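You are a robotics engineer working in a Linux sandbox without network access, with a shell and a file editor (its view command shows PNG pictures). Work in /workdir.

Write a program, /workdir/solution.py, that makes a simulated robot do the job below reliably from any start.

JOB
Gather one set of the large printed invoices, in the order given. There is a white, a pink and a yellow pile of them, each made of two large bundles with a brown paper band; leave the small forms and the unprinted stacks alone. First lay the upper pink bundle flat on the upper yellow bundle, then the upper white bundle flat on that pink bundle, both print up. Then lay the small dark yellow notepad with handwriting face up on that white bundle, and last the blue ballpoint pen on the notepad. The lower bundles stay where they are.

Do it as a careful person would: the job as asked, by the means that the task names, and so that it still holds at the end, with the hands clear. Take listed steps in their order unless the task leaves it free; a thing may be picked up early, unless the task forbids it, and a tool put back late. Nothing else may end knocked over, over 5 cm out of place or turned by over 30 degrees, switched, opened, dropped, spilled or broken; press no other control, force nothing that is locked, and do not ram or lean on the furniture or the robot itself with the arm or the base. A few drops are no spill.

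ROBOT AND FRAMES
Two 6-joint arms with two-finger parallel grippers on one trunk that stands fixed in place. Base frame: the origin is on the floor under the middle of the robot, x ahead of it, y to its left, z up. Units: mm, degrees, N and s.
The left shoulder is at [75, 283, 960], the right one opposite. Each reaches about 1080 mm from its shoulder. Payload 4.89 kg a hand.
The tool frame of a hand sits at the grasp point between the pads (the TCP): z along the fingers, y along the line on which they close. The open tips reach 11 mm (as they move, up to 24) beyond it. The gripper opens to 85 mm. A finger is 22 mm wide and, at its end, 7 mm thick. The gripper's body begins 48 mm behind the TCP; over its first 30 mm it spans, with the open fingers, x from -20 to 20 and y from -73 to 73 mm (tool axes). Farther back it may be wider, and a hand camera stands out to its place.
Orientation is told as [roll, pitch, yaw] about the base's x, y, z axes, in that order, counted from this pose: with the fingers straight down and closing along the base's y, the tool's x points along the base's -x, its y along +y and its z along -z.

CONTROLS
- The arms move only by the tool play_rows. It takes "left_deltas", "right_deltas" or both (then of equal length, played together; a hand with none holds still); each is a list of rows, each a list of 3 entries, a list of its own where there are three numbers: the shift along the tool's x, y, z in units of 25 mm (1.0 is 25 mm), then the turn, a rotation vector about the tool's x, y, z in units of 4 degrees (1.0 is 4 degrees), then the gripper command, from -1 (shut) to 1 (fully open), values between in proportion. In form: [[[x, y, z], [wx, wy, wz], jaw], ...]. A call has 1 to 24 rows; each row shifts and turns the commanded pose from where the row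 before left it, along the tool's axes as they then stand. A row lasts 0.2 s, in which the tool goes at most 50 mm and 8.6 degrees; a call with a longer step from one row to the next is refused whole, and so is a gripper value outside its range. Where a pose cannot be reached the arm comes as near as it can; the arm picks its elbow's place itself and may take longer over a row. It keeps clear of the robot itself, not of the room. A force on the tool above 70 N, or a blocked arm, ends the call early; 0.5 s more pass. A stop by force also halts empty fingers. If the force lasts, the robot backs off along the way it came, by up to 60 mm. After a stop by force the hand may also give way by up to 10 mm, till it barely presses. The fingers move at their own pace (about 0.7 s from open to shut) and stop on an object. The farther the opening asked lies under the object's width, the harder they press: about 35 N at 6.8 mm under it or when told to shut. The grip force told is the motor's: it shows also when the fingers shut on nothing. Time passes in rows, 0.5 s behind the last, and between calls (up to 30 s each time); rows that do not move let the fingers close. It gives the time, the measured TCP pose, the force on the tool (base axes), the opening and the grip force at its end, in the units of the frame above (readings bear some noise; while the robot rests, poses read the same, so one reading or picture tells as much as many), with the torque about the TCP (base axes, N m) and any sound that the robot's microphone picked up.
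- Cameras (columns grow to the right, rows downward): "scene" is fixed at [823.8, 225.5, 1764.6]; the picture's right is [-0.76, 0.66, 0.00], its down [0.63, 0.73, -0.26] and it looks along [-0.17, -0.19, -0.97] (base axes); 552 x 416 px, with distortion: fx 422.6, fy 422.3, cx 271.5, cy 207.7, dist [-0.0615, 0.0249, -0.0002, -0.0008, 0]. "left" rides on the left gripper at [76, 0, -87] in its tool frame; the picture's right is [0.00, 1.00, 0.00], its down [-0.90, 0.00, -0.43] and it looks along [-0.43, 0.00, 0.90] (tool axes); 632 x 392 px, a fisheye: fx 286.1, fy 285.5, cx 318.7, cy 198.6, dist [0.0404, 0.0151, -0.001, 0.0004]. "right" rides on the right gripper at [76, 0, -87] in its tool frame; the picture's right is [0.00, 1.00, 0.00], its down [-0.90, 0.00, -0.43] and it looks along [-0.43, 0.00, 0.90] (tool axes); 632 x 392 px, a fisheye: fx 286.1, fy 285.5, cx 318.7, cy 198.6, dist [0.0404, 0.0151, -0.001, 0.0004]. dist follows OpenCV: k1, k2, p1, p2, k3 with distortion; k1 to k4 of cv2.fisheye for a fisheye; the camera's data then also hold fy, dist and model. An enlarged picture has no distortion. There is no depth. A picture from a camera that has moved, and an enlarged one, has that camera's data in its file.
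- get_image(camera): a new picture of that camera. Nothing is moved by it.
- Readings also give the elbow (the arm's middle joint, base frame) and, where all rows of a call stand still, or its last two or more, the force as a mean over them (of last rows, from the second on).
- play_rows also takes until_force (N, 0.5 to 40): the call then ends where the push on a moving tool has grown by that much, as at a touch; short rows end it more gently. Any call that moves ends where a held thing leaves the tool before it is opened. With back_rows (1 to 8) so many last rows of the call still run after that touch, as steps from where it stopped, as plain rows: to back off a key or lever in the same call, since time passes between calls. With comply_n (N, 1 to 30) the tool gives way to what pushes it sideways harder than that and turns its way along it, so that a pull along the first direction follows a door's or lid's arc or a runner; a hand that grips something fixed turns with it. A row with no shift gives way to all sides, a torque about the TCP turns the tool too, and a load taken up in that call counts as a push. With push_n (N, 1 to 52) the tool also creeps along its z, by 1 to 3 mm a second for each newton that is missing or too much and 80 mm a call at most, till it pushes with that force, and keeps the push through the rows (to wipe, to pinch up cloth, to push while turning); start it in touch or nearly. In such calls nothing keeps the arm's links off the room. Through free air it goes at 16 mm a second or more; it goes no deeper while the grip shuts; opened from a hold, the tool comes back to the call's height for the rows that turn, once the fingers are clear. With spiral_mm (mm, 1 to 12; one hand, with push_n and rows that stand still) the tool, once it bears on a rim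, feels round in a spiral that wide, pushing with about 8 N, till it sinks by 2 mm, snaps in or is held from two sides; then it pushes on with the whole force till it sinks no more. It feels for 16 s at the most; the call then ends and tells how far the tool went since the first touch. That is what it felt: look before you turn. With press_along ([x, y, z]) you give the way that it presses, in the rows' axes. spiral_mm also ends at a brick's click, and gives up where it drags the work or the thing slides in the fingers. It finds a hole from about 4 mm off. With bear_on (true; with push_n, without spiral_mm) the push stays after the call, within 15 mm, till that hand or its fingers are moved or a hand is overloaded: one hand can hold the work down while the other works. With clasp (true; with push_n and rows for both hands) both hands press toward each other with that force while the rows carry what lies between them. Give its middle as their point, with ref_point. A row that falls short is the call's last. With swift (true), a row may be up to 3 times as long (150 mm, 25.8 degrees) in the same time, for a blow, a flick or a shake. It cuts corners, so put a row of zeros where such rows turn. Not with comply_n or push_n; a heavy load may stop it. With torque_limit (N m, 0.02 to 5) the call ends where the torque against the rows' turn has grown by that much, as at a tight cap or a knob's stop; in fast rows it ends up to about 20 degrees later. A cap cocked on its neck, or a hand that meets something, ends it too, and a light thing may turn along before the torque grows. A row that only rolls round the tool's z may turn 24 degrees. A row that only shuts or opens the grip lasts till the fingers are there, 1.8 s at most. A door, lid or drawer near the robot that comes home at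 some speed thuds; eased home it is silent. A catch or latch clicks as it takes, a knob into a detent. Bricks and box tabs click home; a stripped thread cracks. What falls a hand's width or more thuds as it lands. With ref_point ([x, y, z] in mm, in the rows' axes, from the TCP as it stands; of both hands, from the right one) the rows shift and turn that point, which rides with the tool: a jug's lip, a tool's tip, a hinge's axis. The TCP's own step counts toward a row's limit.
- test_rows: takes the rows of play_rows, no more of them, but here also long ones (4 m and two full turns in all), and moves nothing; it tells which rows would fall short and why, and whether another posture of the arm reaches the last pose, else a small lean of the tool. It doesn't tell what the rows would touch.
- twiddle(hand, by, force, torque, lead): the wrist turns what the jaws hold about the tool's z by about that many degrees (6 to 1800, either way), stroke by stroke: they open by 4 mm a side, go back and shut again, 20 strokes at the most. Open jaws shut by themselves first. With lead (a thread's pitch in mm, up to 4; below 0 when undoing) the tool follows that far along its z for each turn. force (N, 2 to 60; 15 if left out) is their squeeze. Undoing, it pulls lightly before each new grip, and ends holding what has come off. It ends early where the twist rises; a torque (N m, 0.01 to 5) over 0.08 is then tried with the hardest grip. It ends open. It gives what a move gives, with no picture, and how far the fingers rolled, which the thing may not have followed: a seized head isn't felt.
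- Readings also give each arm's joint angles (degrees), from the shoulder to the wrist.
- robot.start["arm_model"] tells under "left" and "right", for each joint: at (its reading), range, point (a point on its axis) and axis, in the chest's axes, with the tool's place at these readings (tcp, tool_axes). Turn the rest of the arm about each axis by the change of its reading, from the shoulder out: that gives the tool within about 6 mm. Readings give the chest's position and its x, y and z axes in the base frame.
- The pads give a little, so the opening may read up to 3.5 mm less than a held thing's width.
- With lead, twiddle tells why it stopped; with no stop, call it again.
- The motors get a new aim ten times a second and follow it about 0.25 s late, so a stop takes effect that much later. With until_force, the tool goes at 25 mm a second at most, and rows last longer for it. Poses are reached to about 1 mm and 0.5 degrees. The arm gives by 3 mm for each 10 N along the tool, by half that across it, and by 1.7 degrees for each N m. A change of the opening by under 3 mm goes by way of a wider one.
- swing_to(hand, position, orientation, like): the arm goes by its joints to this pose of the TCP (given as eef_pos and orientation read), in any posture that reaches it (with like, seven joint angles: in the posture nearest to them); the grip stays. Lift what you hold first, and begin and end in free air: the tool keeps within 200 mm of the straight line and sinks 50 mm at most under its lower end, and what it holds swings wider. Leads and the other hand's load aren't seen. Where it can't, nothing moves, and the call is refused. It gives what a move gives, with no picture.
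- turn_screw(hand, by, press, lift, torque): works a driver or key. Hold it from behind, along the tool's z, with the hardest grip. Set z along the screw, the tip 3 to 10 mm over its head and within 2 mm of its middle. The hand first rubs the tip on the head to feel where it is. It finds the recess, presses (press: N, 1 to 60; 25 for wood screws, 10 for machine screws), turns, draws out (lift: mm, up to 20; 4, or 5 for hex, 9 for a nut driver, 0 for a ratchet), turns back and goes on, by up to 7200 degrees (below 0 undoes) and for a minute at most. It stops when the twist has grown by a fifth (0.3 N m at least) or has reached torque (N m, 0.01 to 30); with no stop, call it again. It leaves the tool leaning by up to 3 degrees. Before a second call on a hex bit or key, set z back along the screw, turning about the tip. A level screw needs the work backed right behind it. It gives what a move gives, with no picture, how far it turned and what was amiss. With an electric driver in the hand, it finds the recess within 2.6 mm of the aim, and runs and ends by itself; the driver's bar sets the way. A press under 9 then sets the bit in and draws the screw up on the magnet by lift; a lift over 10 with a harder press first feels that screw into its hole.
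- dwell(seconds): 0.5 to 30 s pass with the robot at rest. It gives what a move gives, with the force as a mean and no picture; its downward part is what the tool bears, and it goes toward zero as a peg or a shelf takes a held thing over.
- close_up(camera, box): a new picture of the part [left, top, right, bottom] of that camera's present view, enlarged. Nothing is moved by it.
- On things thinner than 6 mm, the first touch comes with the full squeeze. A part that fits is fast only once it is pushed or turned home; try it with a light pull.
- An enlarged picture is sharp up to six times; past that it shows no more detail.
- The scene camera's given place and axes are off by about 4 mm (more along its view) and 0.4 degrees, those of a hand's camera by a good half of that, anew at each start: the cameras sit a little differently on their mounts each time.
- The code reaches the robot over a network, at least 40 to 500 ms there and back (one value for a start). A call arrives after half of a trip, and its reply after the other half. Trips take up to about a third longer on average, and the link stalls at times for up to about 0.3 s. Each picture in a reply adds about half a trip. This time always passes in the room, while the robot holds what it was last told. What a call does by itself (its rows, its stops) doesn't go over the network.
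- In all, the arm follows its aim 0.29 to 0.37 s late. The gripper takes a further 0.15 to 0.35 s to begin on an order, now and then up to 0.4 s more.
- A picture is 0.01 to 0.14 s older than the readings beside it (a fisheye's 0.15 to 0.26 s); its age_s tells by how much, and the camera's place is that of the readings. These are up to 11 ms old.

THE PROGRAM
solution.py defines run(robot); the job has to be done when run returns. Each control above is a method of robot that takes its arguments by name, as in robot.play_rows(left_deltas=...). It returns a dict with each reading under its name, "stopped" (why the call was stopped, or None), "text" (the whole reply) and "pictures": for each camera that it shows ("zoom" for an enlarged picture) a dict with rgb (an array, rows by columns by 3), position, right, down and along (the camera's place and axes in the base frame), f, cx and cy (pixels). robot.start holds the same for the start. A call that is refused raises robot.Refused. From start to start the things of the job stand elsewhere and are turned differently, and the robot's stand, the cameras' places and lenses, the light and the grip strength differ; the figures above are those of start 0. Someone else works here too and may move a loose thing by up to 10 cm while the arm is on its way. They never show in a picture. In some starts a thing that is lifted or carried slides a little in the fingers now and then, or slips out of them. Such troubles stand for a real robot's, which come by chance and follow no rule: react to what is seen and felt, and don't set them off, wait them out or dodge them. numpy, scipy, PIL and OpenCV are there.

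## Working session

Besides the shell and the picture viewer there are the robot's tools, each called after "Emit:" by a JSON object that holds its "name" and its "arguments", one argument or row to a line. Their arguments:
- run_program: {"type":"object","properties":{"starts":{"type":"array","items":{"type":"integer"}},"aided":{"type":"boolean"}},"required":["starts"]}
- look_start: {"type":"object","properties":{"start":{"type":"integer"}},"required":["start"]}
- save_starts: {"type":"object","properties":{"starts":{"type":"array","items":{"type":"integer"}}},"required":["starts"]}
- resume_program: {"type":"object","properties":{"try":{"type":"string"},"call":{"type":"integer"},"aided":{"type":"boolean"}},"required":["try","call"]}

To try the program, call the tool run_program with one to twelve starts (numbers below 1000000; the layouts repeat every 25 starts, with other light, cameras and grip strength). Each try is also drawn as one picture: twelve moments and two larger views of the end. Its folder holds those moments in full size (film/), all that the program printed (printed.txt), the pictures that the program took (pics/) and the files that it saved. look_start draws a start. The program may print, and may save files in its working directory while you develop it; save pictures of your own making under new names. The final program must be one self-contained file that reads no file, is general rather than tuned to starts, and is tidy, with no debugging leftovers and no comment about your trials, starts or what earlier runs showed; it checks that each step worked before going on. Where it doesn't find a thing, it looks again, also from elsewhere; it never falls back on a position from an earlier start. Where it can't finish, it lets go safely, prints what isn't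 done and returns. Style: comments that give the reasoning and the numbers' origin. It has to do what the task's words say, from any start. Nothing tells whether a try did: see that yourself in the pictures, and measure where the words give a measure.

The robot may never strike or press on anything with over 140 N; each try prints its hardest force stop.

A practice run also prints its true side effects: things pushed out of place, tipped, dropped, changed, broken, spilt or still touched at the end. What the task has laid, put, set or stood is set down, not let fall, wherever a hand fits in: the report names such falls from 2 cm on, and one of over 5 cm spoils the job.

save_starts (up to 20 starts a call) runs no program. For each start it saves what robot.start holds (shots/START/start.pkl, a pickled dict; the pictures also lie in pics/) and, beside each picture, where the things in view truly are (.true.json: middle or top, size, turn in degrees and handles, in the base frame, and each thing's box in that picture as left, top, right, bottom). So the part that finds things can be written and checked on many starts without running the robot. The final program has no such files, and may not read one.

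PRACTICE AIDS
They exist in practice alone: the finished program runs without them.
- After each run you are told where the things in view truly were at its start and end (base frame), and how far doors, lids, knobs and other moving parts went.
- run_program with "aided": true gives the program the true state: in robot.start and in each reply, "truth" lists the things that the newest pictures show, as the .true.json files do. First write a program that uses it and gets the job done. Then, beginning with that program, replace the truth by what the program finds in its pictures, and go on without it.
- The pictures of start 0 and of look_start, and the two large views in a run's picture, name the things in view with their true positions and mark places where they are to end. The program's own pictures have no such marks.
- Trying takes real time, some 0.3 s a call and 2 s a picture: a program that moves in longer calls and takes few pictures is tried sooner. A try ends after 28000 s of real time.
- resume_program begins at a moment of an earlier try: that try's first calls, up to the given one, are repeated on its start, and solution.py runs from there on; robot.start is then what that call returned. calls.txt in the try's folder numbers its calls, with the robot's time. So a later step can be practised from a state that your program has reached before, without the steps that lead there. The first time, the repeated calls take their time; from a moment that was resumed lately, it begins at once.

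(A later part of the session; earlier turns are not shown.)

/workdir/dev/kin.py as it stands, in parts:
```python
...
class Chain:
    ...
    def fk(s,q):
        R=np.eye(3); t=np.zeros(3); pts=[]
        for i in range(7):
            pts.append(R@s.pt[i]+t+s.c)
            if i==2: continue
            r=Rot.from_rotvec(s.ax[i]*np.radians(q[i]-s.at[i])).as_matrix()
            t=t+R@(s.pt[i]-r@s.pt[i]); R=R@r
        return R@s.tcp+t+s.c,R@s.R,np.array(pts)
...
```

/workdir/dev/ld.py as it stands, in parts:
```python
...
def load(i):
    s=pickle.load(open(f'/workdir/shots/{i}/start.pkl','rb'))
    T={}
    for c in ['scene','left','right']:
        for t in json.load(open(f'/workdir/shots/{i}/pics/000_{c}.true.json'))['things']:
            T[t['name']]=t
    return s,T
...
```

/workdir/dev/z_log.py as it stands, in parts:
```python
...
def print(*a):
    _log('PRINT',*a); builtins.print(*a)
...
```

```bash
cd /workdir; cat dev/a_pic.py dev/a_see.py dev/a_pen.py; cat dev/z_log.py; cat dev/mk.sh; cat dev/kin.py
```

```text
# ---------------------------------------------------------------- pictures

class Picture:
    """A camera's picture, white-balanced, with the means to sample it at points in space."""

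    def __init__(self, data, on_hand):
        self.data, self.on_hand = data, on_hand
        self.position = np.array(data["position"], float)
        self.frame = np.array([data["right"], data["down"], data["along"]], float)
        # The table and the white paper are the commonest bright and nearly grey colour of any
        # view, so that colour is made white. What is brighter still is cut off at the level where
        # the first channel clips, which keeps overexposed paper white too.
        rgb = np.asarray(data["rgb"], np.float32) / 255
        red, blue, light = tints(rgb[::2, ::2].reshape(-1, 3))
        counts, edges, _ = np.histogram2d(red, blue, 31, [[-0.155, 0.155]] * 2, weights=np.exp(3 * light))
        peak = np.unravel_index(ndimage.gaussian_filter(counts, 2.0).argmax(), counts.shape)
        gains = np.exp([-edges[peak[0]] - 0.005, 0.0, -edges[peak[1]] - 0.005]).astype(np.float32)
        self.rgb = np.minimum(rgb * gains, gains.min()) / np.float32(np.percentile(np.exp(light), 85))

    def project(self, points):
        """Columns and rows of points, and whether the camera has them in view."""
        x, y, z = np.moveaxis((points - self.position) @ self.frame.T, -1, 0)
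        x, y = x / np.maximum(z, 1.0), y / np.maximum(z, 1.0)
        radius = np.hypot(x, y) + 1e-9
        k, model = self.data.get("dist"), self.data.get("model")
        u, v = x, y
        if model == "fisheye":
            angle = np.arctan(radius)
            scale = angle * np.polyval([k[3], k[2], k[1], k[0], 1], angle ** 2) / radius
            u, v = x * scale, y * scale
        elif k is not None:
            scale = np.polyval([k[4], k[1], k[0], 1], radius ** 2)
            u = x * scale + 2 * k[2] * x * y + k[3] * (radius ** 2 + 2 * x * x)
            v = y * scale + 2 * k[3] * x * y + k[2] * (radius ** 2 + 2 * y * y)
        column = self.data["f"] * u + self.data["cx"]
        row = self.data.get("fy", self.data["f"]) * v + self.data["cy"]
        rows, columns = self.rgb.shape[:2]
        seen = (z > 1) & (radius < 1.6) & (column > 1) & (column < columns - 2) & (row > 1) & (row < rows - 2)
        if self.on_hand:
            # The open fingers fill the view from 7 degrees below its axis on, but for the gap
            # between them (from the camera's place on the hand and the fingers' size).
            seen &= (y < 0.12) | ((np.abs(x) < 0.29) & (y < 0.6))
        return column, row, seen

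    def sample(self, points):
        """Colours at a two-dimensional array of points, and which of them are in view."""
        column, row, seen = self.project(points)
        return cv2.remap(self.rgb, column.astype(np.float32), row.astype(np.float32), cv2.INTER_LINEAR,
                         borderMode=cv2.BORDER_REPLICATE), seen

    def at_height(self, points, z):
        """Where the lines of sight through points meet the height z."""
        return self.position + (points - self.position) * (self.position[2] - z) / (self.position[2] - points[..., 2:])


def plane(centre, yaw, half_depth, half_width, step):
    """A level grid of points round a centre; its first index runs along the yaw."""
    along, across = (step * np.arange(-round(half / step), round(half / step) + 1) for half in (half_depth, half_width))
    return centre + along[:, None, None] * heading(yaw) + across[None, :, None] * heading(yaw + 90)


def tints(rgb):
    """Red against green, blue against green and brightness, as logarithms: the first two do not
    change with shade or exposure."""
    logs = np.log(rgb + 0.02)
    return logs[..., 0] - logs[..., 1], logs[..., 2] - logs[..., 1], logs[..., 1]


# ---------------------------------------------------------------- finding flat things

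@dataclass(frozen=True)
class Kind:
    """What a flat thing is like. The tint is (red, least blue, most blue), as tints() gives them."""
    name: str
    tint: tuple
    depth: float
    width: float
    thickness: float = 0.0
    banded: bool = False
    least_edge: float = 0.35    # edge strength (see fit_edges) under which a fit is some other thing


# Letter-size paper is 216 x 279; band and ragged edges make a bundle 3 mm wider. The band is
# 30 mm wide and its middle lies 19 mm off the bundle's. Glare pales the glossy notepad a lot.
PINK = Kind("pink bundle", (0.21, 0.03, 0.14), 279, 219, 11.5, True)
WHITE = Kind("white bundle", (-0.01, -0.03, 0.08), 279, 219, 11.5, True)
YELLOW = Kind("yellow bundle", (0.01, -0.55, -0.33), 279, 219, 11.5, True)
NOTEPAD = Kind("notepad", (0.03, -0.75, -0.25), 108, 190, 6.0, least_edge=0.54)
BLANK_STACK = Kind("blank stack", (0.0, -0.45, -0.22), 216, 279, least_edge=0.3)
BAND_TINT, BAND_WIDTH, BAND_OFFSET = (0.15, -0.42, -0.28), 30.0, 19.0


def likeness(colours, tint):
    """1 for bright paper of that tint, falling to 0 well before the next kind of paper."""
    red, blue, light = colours
    miss = ((red - tint[0]) / 0.08) ** 4 + ((blue - np.clip(blue, tint[1], tint[2])) / 0.12) ** 2
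    return np.exp(-np.minimum(miss, 20)) * np.clip(3 * light + 3.0, 0, 1)


def box_mean(image, step, depth, width, along=0.0, across=0.0):
    """At each grid point, the mean over a box whose middle lies that far off it."""
    size = np.maximum(1, np.round([width / step, depth / step])).astype(int)
    shift = -np.array([across, along]) / step - 0.5 * (1 - size % 2)
    mean = cv2.blur(image.astype(np.float32), tuple(size))
    return np.maximum(cv2.warpAffine(mean, np.c_[np.eye(2), shift], image.shape[1::-1]), 0)


def match_bundle(colours, seen, kind, step):
    """How well a brown band with paper of the kind's tint on both sides fits at each point."""
    band, paper = likeness(colours, BAND_TINT) * seen, likeness(colours, kind.tint) * seen
    parts = [box_mean(band, step, BAND_WIDTH - 10, kind.width / 2, 0, side * kind.width / 4) for side in (-1, 1)]
    parts += [box_mean(paper, step, 70, kind.width / 2, end * 58, side * kind.width / 4)
              for end in (-1, 1) for side in (-1, 1)]
    return np.prod(parts, axis=0) ** (1 / 3)


def match_plain(colours, seen, kind, step):
    """How well a yellow rectangle that is yellower than all round it fits at each point."""
    paper = likeness(colours, kind.tint) * seen
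    yellow = paper * np.clip(-colours[1], 0, 0.7)
    parts = []
    for way in (-1, 1):
        ends = [box_mean(yellow, step, 12, kind.width - 24, way * (kind.depth / 2 + off)) for off in (-14, 14)]
        sides = [box_mean(yellow, step, kind.depth - 24, 12, 0, way * (kind.width / 2 + off)) for off in (-14, 14)]
        parts += [np.clip((inner - outer) / 0.2 + 0.2, 0.01, 1) for inner, outer in (ends, sides)]
    return np.prod(parts, axis=0) ** (1 / 3) * box_mean(paper, step, kind.depth, kind.width)


def candidates(picture, kind, centre, radius, step=4.0):
    """Rough poses of things of the kind within the radius of a point at about their height,
    each with how well it matches, the best first."""
    found = []
    for yaw in range(-90, 90, 6):
        points = plane(centre, yaw, radius + 160, radius + 160, step)
        rgb, seen = picture.sample(points)
        score = (match_bundle if kind.banded else match_plain)(tints(rgb), seen, kind, step)
        peaks = (score == cv2.dilate(score, np.ones((15, 15)))) & (score > 0.4)
        found += [(value, Slab(point, yaw, kind.depth, kind.width))
                  for value, point in zip(score[peaks], points[peaks]) if norm(point - centre) < radius]
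    kept = []
    for value, slab in sorted(found, key=lambda pair: -pair[0]):
        if all(norm(slab.top - other.top) > 70 for _, other in kept):
            kept.append((value, slab))
    return kept


def edge_profiles(picture, kind, slab, step):
    """Along the slab's depth and then along its width: how much of an edge runs across it at each
    place, with the thing's own colour behind that edge, and with it before that edge. Each 12 mm
    of edge counts 1 at most, so a faint edge along a whole side outweighs a strong one along a
    part of it."""
    rgb, seen = picture.sample(plane(slab.top, slab.yaw, slab.depth / 2 + 48, slab.width / 2 + 48, step))
    colours = tints(rgb)
    own = np.maximum(likeness(colours, kind.tint), kind.banded * likeness(colours, BAND_TINT))
    # Print and shade change the brightness only, so it counts less than the tints.
    layers = np.dstack([3 * colours[0], 2 * colours[1], 0.7 * colours[2], (0.25 + 0.75 * own) * seen])
    profiles, inset, trim = [], round(5 / step), round(58 / step)
    for image in (layers, layers.transpose(1, 0, 2)):
        smooth = cv2.blur(np.ascontiguousarray(image[:, trim:-trim], np.float32), (round(12 / step), 1))
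        slope = ndimage.gaussian_filter1d(smooth[..., :3], 1.5 / step, axis=0, order=1) / step
        change = np.linalg.norm(slope, axis=-1)
        profiles.append([(change / (change + 0.06) * np.roll(smooth[..., 3], way * inset, axis=0)).mean(axis=1)
                         for way in (-1, 1)])
    return profiles


def fit_edges(picture, kind, guess, height_doubt, step=1.5):
    """Shift, turn and scale the outline onto the picture's edges. The scale gives the height.
    Returns the mean strength of the edges found, and the slab."""
    heights = guess.top[2] + np.linspace(-height_doubt, height_doubt, 1 + 2 * int(height_doubt))
    scales = (picture.position[2] - guess.top[2]) / (picture.position[2] - heights)
    shifts = np.arange(-36, 36.1, 0.5)

    def pair(profiles, size, middle=0.0):
        """Strength of two edges that far apart, by height and by shift."""
        places = [(shifts + scales[:, None] * (middle + way * size / 2)) / step for way in (-1, 1)]
        grid = np.arange(len(profiles[0])) - (len(profiles[0]) - 1) / 2
        return sum(np.interp(place, grid, profile) for place, profile in zip(places, profiles))

    def fit_at(yaw):
        slab = replace(guess, yaw=yaw)
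        ends, sides = edge_profiles(picture, kind, slab, step)
        along, across = pair(ends, kind.depth), pair(sides, kind.width)
        if kind.banded:
            along += np.maximum(pair(ends, BAND_WIDTH, BAND_OFFSET), pair(ends, BAND_WIDTH, -BAND_OFFSET))
        totals = along.max(axis=1) + across.max(axis=1)
        best = totals.argmax()
        top = slab.top + slab.axis * shifts[along[best].argmax()] + slab.side * shifts[across[best].argmax()]
        return totals[best] / (6 if kind.banded else 4), replace(slab, top=picture.at_height(top, heights[best]))

    best = (0.0, guess)
    for reach, stride in ((6 if kind.banded else 15, 1.5), (0.9, 0.3)):
        best = max((fit_at(best[1].yaw + off) for off in np.arange(-reach, reach + 0.1, stride)),
                   key=lambda pair: pair[0])
    return best


def find_slabs(picture, kind, centre, radius, height_doubt=55):
    """The things of the kind within the radius of a point, the most convincing first."""
    fits = [(match, *fit_edges(picture, kind, rough, height_doubt))
            for match, rough in candidates(picture, kind, centre, radius)[:4] if match > 0.5]
    fits = sorted((fit for fit in fits if fit[1] > kind.least_edge), key=lambda fit: -fit[0] * fit[1])
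    return [replace(slab, yaw=wrap(slab.yaw, 180)) for _, _, slab in fits]


# ---------------------------------------------------------------- the pen and the room round it

PEN = Kind("pen", (), 137, 10, 10)      # its slab is the level plane through its axis
PEN_OPENING = 20.0          # leaves 5 mm a side, twice the hand camera's usual error


def pen_poses(picture, centre, yaws, radius, step):
    """For each yaw the best place for the pen, with how well it matches. From its middle, the
    pale blue barrel runs from -52 to 19 mm, a yellow ring to 41 and the deep blue end to 68.
    Each blue part must be bluer than the ground on both sides of it."""
    for yaw in yaws:
        points = plane(centre, yaw, radius + 70, radius + 20, step)
        rgb, seen = picture.sample(points)
        red, blue, _ = tints(rgb)
        blueness = np.maximum(blue - red + 0.1, 0) * seen
        score = np.minimum(box_mean(np.maximum(-blue, 0), step, 18, 8, 30) / 0.3, 1) ** 2
        for along, length, contrast in ((-35, 34, 0.3), (0, 34, 0.3), (55, 26, 1.0)):
            strips = [box_mean(blueness, step, length, 8, along, across) for across in (0, -12, 12)]
            score *= np.maximum(strips[0] - np.maximum(strips[1], strips[2]), 0) / contrast
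        best = np.unravel_index(score.argmax(), score.shape)
        yield score[best] ** (1 / 3), Slab(points[best], yaw, PEN.depth, PEN.width)


def find_pen(picture, centre, radius):
    """The pen within about the radius of a point at the height of its axis, or None."""
    _, pen = max(pen_poses(picture, centre, range(-180, 180, 5), radius, 2.5), key=lambda pair: pair[0])
    score, pen = max(pen_poses(picture, pen.top, pen.yaw + np.arange(-6, 6.1), 8, 0.7), key=lambda pair: pair[0])
    return pen if score > 0.3 else None


def bare_ground(picture, pen, points, step):
    """Which grid points show the pen or the smooth ground that is all of a piece with that round it."""
    rgb, seen = picture.sample(points)
    colours = ndimage.gaussian_filter(np.dstack(tints(rgb)), (1.2 / step, 1.2 / step, 0))
    on_pen = pen.covers(points, 6)
    beside = pen.covers(points, 16) & ~on_pen
    usual = np.median(colours[beside], axis=0)
    slope = np.linalg.norm(np.gradient(colours * [3, 3, 1], step, axis=(0, 1)), axis=(0, -1))
    alike = seen & (np.abs(colours - usual) < [0.08, 0.12, 0.9]).all(axis=-1) & (slope < 0.035)
    labels, _ = ndimage.label(ndimage.binary_opening(alike, iterations=2))
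    ground = np.isin(labels, labels[beside]) & (labels > 0)
    # The slope test eats some 2 mm off the ground along each edge; give that back.
    return ndimage.binary_dilation(ground, iterations=round(2 / step)) | on_pen


# The nearly shut hand in tool axes, from the middle of its fingertips, as level sections of 7 x 7
# points: (x of the middle, distance back, half size along x and y). The last is the camera.
HAND = np.array([[(middle + x * half_x, y * half_y, -back) for x in np.linspace(-1, 1, 7) for y in np.linspace(-1, 1, 7)]
                 for middle, back, half_x, half_y in
                 [(0, 0, 11, 17), (0, 19, 14, 22), (0, 37, 16, 22), (0, 50, 20, 41), (0, 62, 20, 49),
                  (0, 74, 20, 57), (0, 87, 20, 65), (0, 102, 38, 65), (76, 95, 25, 25)]])


class Room:
    """The free space round the pen. A point is free if some camera saw bare ground through it;
    all else counts as solid, up to the height of the tallest thing known."""
    STEP, HALF = 3.0, 180.0

    def __init__(self, pictures, pen, known):
        floor = pen.top[2] - PEN.thickness / 2
        centre = flat(pen.top) + UP * floor
        columns = plane(centre, 0, self.HALF, self.HALF, self.STEP)
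        levels = np.arange(0, 150, self.STEP)
        voxels = columns[:, :, None] + levels[:, None] * UP
        free = np.zeros(voxels.shape[:3], bool)
        fine, wide = 1.0, 300.0
        for picture in pictures:
            ground = bare_ground(picture, pen, plane(centre, 0, wide, wide, fine), fine)
            cells = (picture.at_height(voxels, floor) - centre + wide) / fine
            free |= ndimage.map_coordinates(ground, [cells[..., 0], cells[..., 1]], order=0)
        tallest = max(slab.top[2] for slab in known) - floor + 5
        heights = np.minimum(np.cumprod(~free, axis=2).sum(axis=2) * self.STEP, tallest)
        for slab in sorted(known, key=lambda slab: slab.top[2]):
            heights[slab.covers(columns, 4)] = slab.top[2] - floor
        solid = levels + self.STEP / 2 < heights[..., None]
        self.origin = voxels[0, 0, 0]
        self.distance = (ndimage.distance_transform_edt(~solid, self.STEP)
                         - ndimage.distance_transform_edt(solid, self.STEP))

    def crowding(self, position, axes):
        """How tight the room is for the hand: each of its sections adds 1 where it touches
        something, a tenth at 12 mm from it, and steeply more where it reaches into it."""
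        points = position + axes[:, 2] * tip_reach(PEN.width) + HAND @ axes.T
        cells = np.moveaxis(points - self.origin, -1, 0) / self.STEP
        gaps = ndimage.map_coordinates(self.distance, cells, order=1, mode="nearest").min(axis=1)
        return float(np.exp(-gaps / 5).sum())


def pen_grip(pen, along, tilt, lean):
    """TCP pose that pinches the pen that far from its middle, tilted along the pen and leaning
    round it, with the lowest corner of the fingertips (22 mm wide, 24 across both) on the ground."""
    rolled = Rotation.from_rotvec(pen.axis * lean, degrees=True).as_matrix()
    axes = rolled @ pointing_down(pen.yaw, tilt)
    rise = 11 * abs(axes[2, 0]) + 12 * abs(axes[2, 1]) - PEN.thickness / 2
    tips = pen.top + pen.axis * along + rolled[:, 2] * rise / rolled[2, 2]
    return tips - axes[:, 2] * tip_reach(PEN.width), axes


# ======== dev logging (not part of the final program)
import builtins, time as _time
np.set_printoptions(precision=1,suppress=True,linewidth=250)
_S={}
def _log(*a):
    with open('log.txt','a') as f: builtins.print('%.0f'%_S['rd']['clock'] if _S else '',*a,file=f)
def print(*a):
    _log('PRINT',*a); builtins.print(*a)
def _f(v):
    if isinstance(v,Slab): return 'S(%s %.1f)'%(v.top,v.yaw)
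    if isinstance(v,Kind): return v.name
    if isinstance(v,Arm): return v.hand
    if isinstance(v,(tuple,list)): return '('+', '.join(_f(x) for x in v)+')'
    if isinstance(v,np.ndarray): return str(v) if v.ndim==1 else 'z%s'%(v[:,2].round(2).tolist())
    if isinstance(v,(float,np.floating)): return '%.1f'%v
    if isinstance(v,(Picture,Room)): return ''
    return str(v)
def _wrap(cls,name,extra=None):
    fn=getattr(cls,name)
    def w(self,*a,**k):
        try: r=fn(self,*a,**k)
        except Trouble as e: _log(name,_f(a),'!!',e); raise
        _log(name,_f(a),'->',_f(r),extra(self) if extra else ''); return r
    setattr(cls,name,w)
_st=lambda A:'%s p%s F%s M%s w%.1f'%(A.hand,A.position,A.read('force'),A.read('moment').round(2).tolist(),A.read('grip_width'))
for _n in ('spot','slide','support_of','slide_out','carry','slide_home','inspect_pen','plan_pen_grip','withdraw'): _wrap(Job,_n)
_wrap(Job,'check_hold',lambda J:' | '.join(_st(A) for A in J.arms if A.opening==0))
for _n in ('feel','set_jaws','rub'): _wrap(Arm,_n,_st)
_init=Job.__init__
def _i(self,robot): _init(self,robot); _S['rd']=self.arms[0].readings
Job.__init__=_i
_fe=fit_edges
def fit_edges(*a):
    r=_fe(*a); _log('    fit',a[1].name,'%.2f'%r[0],_f(r[1])); return r
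_pl=Arm._play
def _p(self,poses,**o):
    r=_pl(self,poses,**o)
    if r and 'until_force' not in o: _log('STOPPED',r,_st(self),self.readings['text'][:300])
    return r
Arm._play=_p
_pp=Job.plan_pen_grip
def _ppg(self,pen,room,*n):
    r=_pp(self,pen,room,*n); _log('crowding %.2f'%room.crowding(*r[0])); return r
Job.plan_pen_grip=_ppg
#!/bin/bash
# mk.sh [final]
cd /workdir/dev; cat a_base.py a_pic.py a_see.py a_pen.py a_job.py > ../solution.py; [ "$1" = final ] || cat z_log.py >> ../solution.py
python -m py_compile ../solution.py && rm -rf ../__pycache__
import numpy as np
from scipy.spatial.transform import Rotation as Rot
from scipy.optimize import least_squares
R0=np.diag([-1.,1.,-1.])
def rot_of(o): return Rot.from_euler('xyz',o,degrees=True).as_matrix()@R0
def rpy_of(R): return Rot.from_matrix(R@R0.T).as_euler('xyz',degrees=True)
class Chain:
    def __init__(s,start,hand):
        m=start['arm_model'][hand]; s.m=m
        s.at=np.array(m['at']); s.pt=np.array(m['point']); s.ax=np.array(m['axis']); s.rng=np.array(m['range'])
        s.tcp=np.array(m['tcp']); s.R=np.array(m['tool_axes']).T
        s.c=np.array(start['chest position'])
    def fk(s,q):
        R=np.eye(3); t=np.zeros(3); pts=[]
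        for i in range(7):
            pts.append(R@s.pt[i]+t+s.c)
            if i==2: continue
            r=Rot.from_rotvec(s.ax[i]*np.radians(q[i]-s.at[i])).as_matrix()
            t=t+R@(s.pt[i]-r@s.pt[i]); R=R@r
        return R@s.tcp+t+s.c,R@s.R,np.array(pts)
    def ik(s,p,R,q0):
        idx=[0,1,3,4,5,6]
        def f(x):
            q=np.zeros(7); q[idx]=x
            a,b,_=s.fk(q)
            return np.r_[a-p,200*Rot.from_matrix(b@R.T).as_rotvec()]
        r=least_squares(f,np.clip(np.array(q0)[idx],s.rng[idx,0]+1,s.rng[idx,1]-1),bounds=(s.rng[idx,0],s.rng[idx,1]))
        q=np.zeros(7); q[idx]=r.x
        return q,np.linalg.norm(r.fun)
    def all(s,p,R,n=30):
        rs=np.random.RandomState(0); out=[]
        for k in range(n):
            q,e=s.ik(p,R,rs.uniform(s.rng[:,0],s.rng[:,1]))
            if e<1 and not any(np.abs(q-o).max()<2 for o in out): out.append(q)
        return out
```

```bash
cd /workdir; ls runs | tail; ls runs/012_start2; cat runs/012_start2/printed.txt; grep -v '    fit' runs/012_start2/log.txt | cut -c1-200 | tail -30
```

```text
010_start0
011_start0
011_start1
011_start10
011_start12
011_start4
011_start7
012_start10
012_start2
012_start7
calls.txt
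film
film.png
log.txt
pics
printed.txt
solution.py
the left hand did not get to [ 612. -285. 1051.] (out of reach)
the left hand did not get to [ 596. -290. 1049.] (out of reach)
the left hand did not get to [ 634. -217. 1053.] (stopped in row 17 (right hand): the force on the tool passed its limit at 81 N (the readings are from after the stop) (hand on the other arm); the commanded pose is now the measured one)
the right hand did not get to [ 560. -360. 1110.] (out of reach)
The set is gathered.
300 spot (, pen, [877.1 134.  765.8], 30) -> S([877.1 137.2 765.8] -179.0) 
300 inspect_pen () -> (S([878.  134.7 765.8] -179.0), ) 
300 plan_pen_grip (S([878.  134.7 765.8] -179.0), , S([ 642.8 -311.7  811.7] -4.8), 888.1) -> (([815.9 138.5 789. ], z[0.58, -0.16, -0.8]), ([ 648.  -250.   837.9], z[-0.05, -0.57, -0.82])) 
300 crowding 0.73
311 feel ([815.9 138.5 784. ], 3.0) -> True left p[814.7 136.8 788.5] F[ 1.1 -0.2  0.2] M[0.0, -0.04, -0.02] w19.6
313 set_jaws (0.0) -> 10.1 left p[814.7 136.8 788.5] F[ 0.8  0.  -0.8] M[0.02, 0.0, 0.01] w10.1
313 check_hold (left, pen) -> None left p[814.7 136.8 788.5] F[ 0.8  0.  -0.8] M[0.02, 0.0, 0.01] w10.1
323 check_hold (left, pen) -> None left p[ 648.2 -250.7  847.9] F[-0.4  0.3 -0.7] M[0.02, 0.02, 0.0] w10.1
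324 feel ([ 648.  -250.   829.9], 2.5) -> True left p[ 648.3 -249.7  841.1] F[-0.1  0.1  1.1] M[0.02, 0.02, 0.03] w10.1
327 set_jaws (30.0) -> 29.7 left p[ 648.3 -249.6  841.1] F[0.4 0.  0.2] M[-0.01, -0.01, 0.0] w29.7
332 spot (, pen, [ 648.3 -249.7  816.7], 190) -> S([ 643.3 -315.2  816.7] 87.0) 
336 PRINT the left hand did not get to [ 612. -285. 1051.] (out of reach)
340 spot (, pen, [ 648.3 -249.7  816.7], 190) -> S([ 645.1 -314.7  816.7] 87.0) 
343 PRINT the left hand did not get to [ 596. -290. 1049.] (out of reach)
347 STOPPED stopped in row 17 (right hand): the force on the tool passed its limit at 81 N (the readings are from after the stop) (hand on the other arm); the commanded pose is now the measured one le
left_eef_pos: [581.3, -250.4, 1052.0]
left_orientation: [-2.7, -21.3, -1.2]
left_force: [-1.2, -0.8, -0.1]
left_moment: [0.07, -0.04, 0.02]
left_grip_width: 85.1
left_grasp_force: 0.2
left_joint angles: [46.7, 42.8, 0.0, 50.7, 110.7, 103.0, 43.1]
left_elbow: [253.5, 204.8, 1271.0]
right
347 PRINT the left hand did not get to [ 634. -217. 1053.] (stopped in row 17 (right hand): the force on the tool passed its limit at 81 N (the readings are from after the stop) (hand on the other arm
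352 spot (, pen, [780.   0. 800.], 600) -> S([ 652.3 -316.7  816.7] 87.0) 
359 spot (, pen, [ 652.3 -316.7  816.7], 190) -> S([ 643.2 -314.8  816.7] 87.0) 
366 PRINT the right hand did not get to [ 560. -360. 1110.] (out of reach)
366 withdraw () -> None 
366 PRINT The set is gathered.
```

View /workdir/runs/012_start2/film.png

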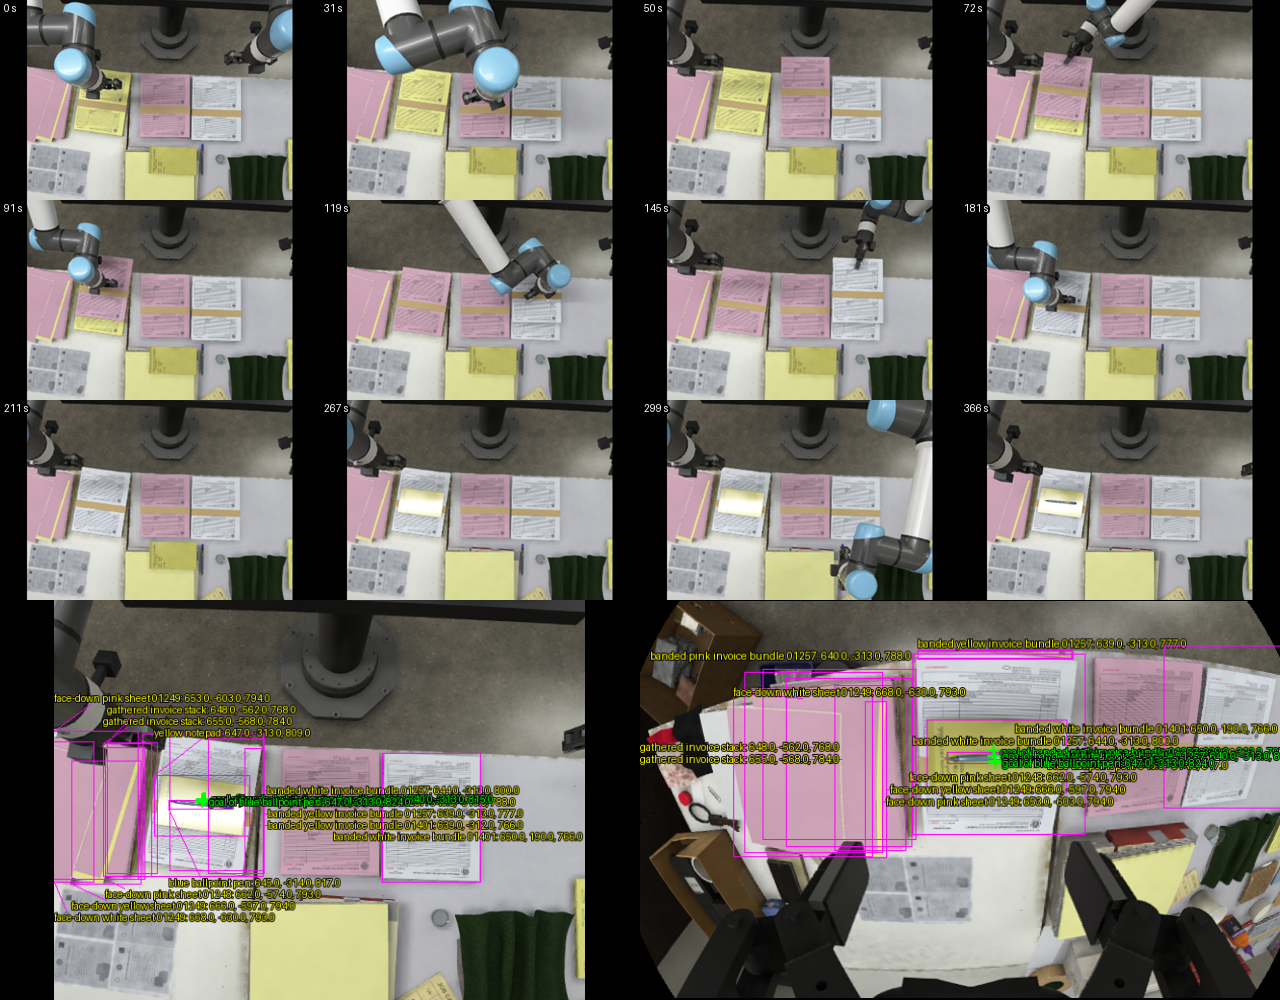

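```bash
cd /workdir/dev; cat ld.py data.py; python - <<'E'
import numpy as np
np.set_printoptions(precision=1,suppress=True,linewidth=200)
from ld import *
from kin import *
s=load(2)
s=s[0] if isinstance(s,tuple) else s
for h in ('left','right'):
    C=Chain(s,h); print(C.at,C.rng.tolist()); print(C.fk(C.at))
E
```

```text
import pickle, json, numpy as np, cv2
def load(i):
    s=pickle.load(open(f'/workdir/shots/{i}/start.pkl','rb'))
    T={}
    for c in ['scene','left','right']:
        for t in json.load(open(f'/workdir/shots/{i}/pics/000_{c}.true.json'))['things']:
            T[t['name']]=t
    return s,T
def save(p,rgb): cv2.imwrite(p,cv2.cvtColor(np.ascontiguousarray(rgb),cv2.COLOR_RGB2BGR))
import glob
def looks(run):
    return [pickle.load(open(f,'rb')) for f in sorted(glob.glob(f'/workdir/runs/{run}/look*.pkl'))]
def tile(ims,cols,path,w=None):
    if w: ims=[cv2.resize(i,(w,int(i.shape[0]*w/i.shape[1])),interpolation=cv2.INTER_AREA if w<i.shape[1] else cv2.INTER_CUBIC) for i in ims]
    H=max(i.shape[0] for i in ims); W=max(i.shape[1] for i in ims)
    out=np.zeros((H*((len(ims)+cols-1)//cols),W*cols,3),np.uint8)
    for k,i in enumerate(ims): out[H*(k//cols):H*(k//cols)+i.shape[0],W*(k%cols):W*(k%cols)+i.shape[1]]=i
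    save(path,out)
import sys; sys.path.insert(0,'/workdir/dev')
from ld import *
import os
for f in ('a_base.py','a_pic.py','a_see.py','a_pen.py'):
    if os.path.exists('/workdir/dev/'+f): exec(compile(open('/workdir/dev/'+f).read(),f,'exec'))
np.set_printoptions(precision=2,suppress=True,linewidth=200)
NAMES={'pink':'banded pink invoice bundle 01257','white':'banded white invoice bundle 01257','yellow':'banded yellow invoice bundle 01257','pad':'yellow notepad','pen':'blue ballpoint pen'}
def tslab(T,k):
    t=T[NAMES[k]]; top=np.array(t['centre'],float)
    if k=='pen': return Slab(top,t['yaw'],137,10)
    top[2]+=t['size'][2]/2
    return Slab(top,wrap(t['yaw']+90,180),t['size'][1],t['size'][0])
RUNS=['007_start2','008_start6','009_start3']+['011_start%d'%i for i in (0,1,4,7,10,12)]
def show(rgb): return np.clip(rgb*190,0,255).astype(np.uint8)
[  9.8   1.    0.  100.3 101.3  90.    9.8] [[-170.0, 170.0], [-95.0, 112.0], [0.0, 0.0], [2.0, 164.0], [-66.0, 273.0], [-170.0, 170.0], [-175.0, 175.0]]
(array([ 522.1,  204. , 1066. ]), array([[-1.,  0.,  0.],
       [ 0.,  1., -0.],
       [ 0., -0., -1.]]), array([[  60. ,  419.9,  959.9],
       [  36.5,  283.9,  959.9],
       [  36.5,  283.9,  959.9],
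       [  66.4,  411.7, 1384.8],
       [ 445.1,  346.2, 1308.1],
       [ 423.5,  221.1, 1308.1],
       [ 522.1,  204. , 1208.1]]))
[  2.6  11.    0.   96.1 107.1  90.    2.6] [[-170.0, 170.0], [-95.0, 112.0], [0.0, 0.0], [2.0, 164.0], [-66.0, 273.0], [-170.0, 170.0], [-175.0, 175.0]]
(array([ 609.1, -261. , 1019.8]), array([[-1.,  0.,  0.],
       [ 0.,  1.,  0.],
       [ 0.,  0., -1.]]), array([[  60. , -420.1,  959.9],
       [  53.7, -282.2,  959.9],
       [  53.7, -282.2,  959.9],
       [ 140.6, -409.4, 1377.1],
       [ 514.9, -392.4, 1261.9],
       [ 509.2, -265.5, 1261.9],
       [ 609.1, -261. , 1161.9]]))
```

```bash
cd /workdir; for s in 2 7 10; do grep -E 'slide \(|rub|spot \(, (pink|white|notepad)|carry|slide_home|slide_out' runs/012_start$s/log.txt | cut -c1-170 | sed -n '4,22p'; echo; done | head -64
```

```text
24 spot (, pink bundle, [655.5 -38.9 800. ], 190) -> S([642.2 -38.1 787. ] 1.5) 
30 spot (, pink bundle, [642.2 -38.1 787. ], 190) -> S([642.7 -38.6 787. ] 1.5) 
42 rub ([561.2 -40.7 793.9], z[0.0, 0.0, -1.0], 12) -> None right p[566.2 -37.6 793.5] F[ 6.5  0.3 12.5] M[-0.1, 0.02, 0.02] w85.5
43 slide (pink bundle, S([642.7 -38.6 787. ] 1.5), S([564.2 -40.6 787. ] 1.5)) -> 783.7 
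47 spot (, pink bundle, [564.2 -40.6 783.7], 190) -> S([563.5 -39.9 785.7] 1.8) 
47 slide_out (pink bundle, S([642.7 -38.6 787. ] 1.5)) -> (S([563.5 -39.9 783.7] 1.8), 78.7) 
86 carry (pink bundle, S([563.5 -39.9 783.7] 1.8), 78.7, S([ 634.9 -312.1  787. ] -5.7)) -> None 
88 spot (, pink bundle, [ 567.3 -305.1  794.2], 190) -> S([ 572.2 -305.4  797.2] -5.4) 
98 rub ([ 637.9 -312.4  804.6], z[0.0, 0.0, -1.0], 12) -> None right p[ 636.3 -310.9  804.5] F[-7.   1.2 13.4] M[0.0, 0.01, 0.0] w85.7
100 slide (pink bundle, S([ 572.2 -305.4  797.2] -5.4), S([ 634.9 -312.1  787. ] -5.7)) -> 794.4 
103 spot (, pink bundle, [ 634.9 -312.1  794.4], 190) -> S([ 637.  -312.9  796.4] -6.0) 
103 slide_home (pink bundle, S([ 572.2 -305.4  797.2] -5.4), S([ 634.9 -312.1  787. ] -5.7)) -> S([ 637.  -312.9  794.4] -6.0) 
108 spot (, white bundle, [648.5 187.7 786. ], 190) -> S([649.  187.6 786. ] 0.3) 
119 rub ([567.5 187.2 794.2], z[0.0, 0.0, -1.0], 12) -> None right p[569.  187.8 793.7] F[ 5.1  2.6 11.1] M[-0.08, -0.02, 0.04] w86.0
122 slide (white bundle, S([649.  187.6 786. ] 0.3), S([570.5 187.2 786. ] 0.3)) -> 784.0 
125 spot (, white bundle, [570.5 187.2 784. ], 190) -> S([571.1 185.6 786. ] 0.9) 
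125 slide_out (white bundle, S([649.  187.6 786. ] 0.3)) -> (S([571.1 185.6 784. ] 0.9), 77.4) 
166 carry (white bundle, S([571.1 185.6 784. ] 0.9), 77.4, S([ 637.  -312.9  794.4] -6.0)) -> None 
168 spot (, white bundle, [ 571.6 -306.3  805.1], 190) -> S([ 574.3 -305.2  810.1] -6.0) 

26 spot (, pink bundle, [751.8 -32.6 790. ], 190) -> S([745.3 -42.1 784. ] 1.2) 
34 spot (, pink bundle, [745.3 -42.1 784. ], 190) -> S([745.8 -42.5 784. ] 1.2) 
46 rub ([664.3 -44.2 793.9], z[0.0, 0.0, -1.0], 12) -> None right p[666.4 -44.8 793.4] F[ 6.3 -0.1 10.2] M[-0.04, 0.04, -0.02] w85.6
49 slide (pink bundle, S([745.8 -42.5 784. ] 1.2), S([667.3 -44.1 784. ] 1.2)) -> 783.7 
52 spot (, pink bundle, [667.3 -44.1 783.7], 190) -> S([666.1 -44.9 781.7] 1.2) 
52 slide_out (pink bundle, S([745.8 -42.5 784. ] 1.2)) -> (S([666.1 -44.9 783.7] 1.2), 79.2) 
95 carry (pink bundle, S([666.1 -44.9 783.7] 1.2), 79.2, S([ 735.2 -317.9  784. ] -5.7)) -> None 
97 spot (, pink bundle, [ 666.4 -311.4  794. ], 190) -> S([ 666.9 -311.3  794. ] -6.6) 
109 rub ([ 738.2 -318.2  804.9], z[0.0, 0.0, -1.0], 12) -> None right p[ 737.2 -317.7  804.3] F[-6.9  0.6 14. ] M[0.08, 0.11, 0.0] w85.7
112 slide (pink bundle, S([ 666.9 -311.3  794. ] -6.6), S([ 735.2 -317.9  784. ] -5.7)) -> 794.7 
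115 spot (, pink bundle, [ 735.2 -317.9  794.7], 190) -> S([ 738.1 -317.5  792.7] -4.8) 
115 slide_home (pink bundle, S([ 666.9 -311.3  794. ] -6.6), S([ 735.2 -317.9  784. ] -5.7)) -> S([ 738.1 -317.5  794.7] -4.8) 
120 spot (, white bundle, [753.4 184.2 782. ], 190) -> S([753.9 184.2 782. ] 0.0) 
132 rub ([670.1 182.8 796.7], z[0.22, 0.14, -0.97], 12) -> None right p[672.2 183.7 796.6] F[ 6.8  0.  11.3] M[-0.13, -0.01, -0.02] w85.6
136 slide (white bundle, S([753.9 184.2 782. ] 0.0), S([675.4 184.2 782. ] 0.0)) -> 784.0 
139 spot (, white bundle, [675.4 184.2 784. ], 190) -> S([675.9 184.4 784. ] -0.6) 
139 slide_out (white bundle, S([753.9 184.2 782. ] 0.0)) -> (S([675.9 184.4 784. ] -0.6), 77.5) 
186 carry (white bundle, S([675.9 184.4 784. ] -0.6), 77.5, S([ 738.1 -317.5  794.7] -4.8)) -> None 
188 spot (, white bundle, [ 670.4 -311.5  805.4], 190) -> S([ 669.8 -313.2  805.4] -5.1) 

22 spot (, pink bundle, [744.3  65.7 786. ], 190) -> S([749.   65.4 782. ] 1.8) 
29 spot (, pink bundle, [749.   65.4 782. ], 190) -> S([748.5  64.7 782. ] 1.8) 
40 rub ([668.1  62.2 793.8], z[0.0, 0.0, -1.0], 12) -> None left p[671.   60.8 793.5] F[ 5.7  0.6 13.5] M[0.03, 0.1, 0.02] w85.5
43 slide (pink bundle, S([748.5  64.7 782. ] 1.8), S([671.1  62.3 782. ] 1.8)) -> 783.6 
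46 spot (, pink bundle, [671.1  62.3 783.6], 190) -> S([672.4  62.1 781.6] 1.8) 
46 slide_out (pink bundle, S([748.5  64.7 782. ] 1.8)) -> (S([672.4  62.1 783.6] 1.8), 76.7) 
85 carry (pink bundle, S([672.4  62.1 783.6] 1.8), 76.7, S([ 740.1 -210.7  783. ] -5.4)) -> None 
89 spot (, pink bundle, [ 674.3 -204.8  794. ], 190) -> S([ 674.1 -207.9  792. ] -6.9) 
100 rub ([ 741.  -209.3  807.3], z[0.21, -0.15, -0.97], 12) -> None left p[ 738.8 -209.5  806.9] F[-6.4  0.7 10.5] M[-0.06, 0.25, -0.02] w85.8
103 slide (pink bundle, S([ 674.1 -207.9  792. ] -6.9), S([ 740.1 -210.7  783. ] -5.4)) -> 794.6 
107 spot (, pink bundle, [ 740.1 -210.7  794.6], 190) -> S([ 740.2 -211.8  791.6] -6.3) 
107 slide_home (pink bundle, S([ 674.1 -207.9  792. ] -6.9), S([ 740.1 -210.7  783. ] -5.4)) -> S([ 740.2 -211.8  794.6] -6.3) 
111 spot (, white bundle, [755.  291.1 783. ], 190) -> S([755.3 291.4 781. ] 0.6) 
122 rub ([674.  290.6 794.3], z[0.0, 0.0, -1.0], 12) -> None left p[676.9 292.1 794.1] F[ 6.2  0.4 11. ] M[0.03, 0.08, 0.0] w85.7
125 slide (white bundle, S([755.3 291.4 781. ] 0.6), S([677.  290.6 783. ] 0.6)) -> 784.1 
128 spot (, white bundle, [677.  290.6 784.1], 190) -> S([676.8 291.9 782.1] 0.6) 
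128 slide_out (white bundle, S([755.3 291.4 781. ] 0.6)) -> (S([676.8 291.9 784.1] 0.6), 78.1) 
171 carry (white bundle, S([676.8 291.9 784.1] 0.6), 78.1, S([ 740.2 -211.8  794.6] -6.3)) -> None 
175 spot (, white bundle, [ 672.3 -204.8  805. ], 190) -> S([ 673.3 -199.4  805. ] -1.2) 
```

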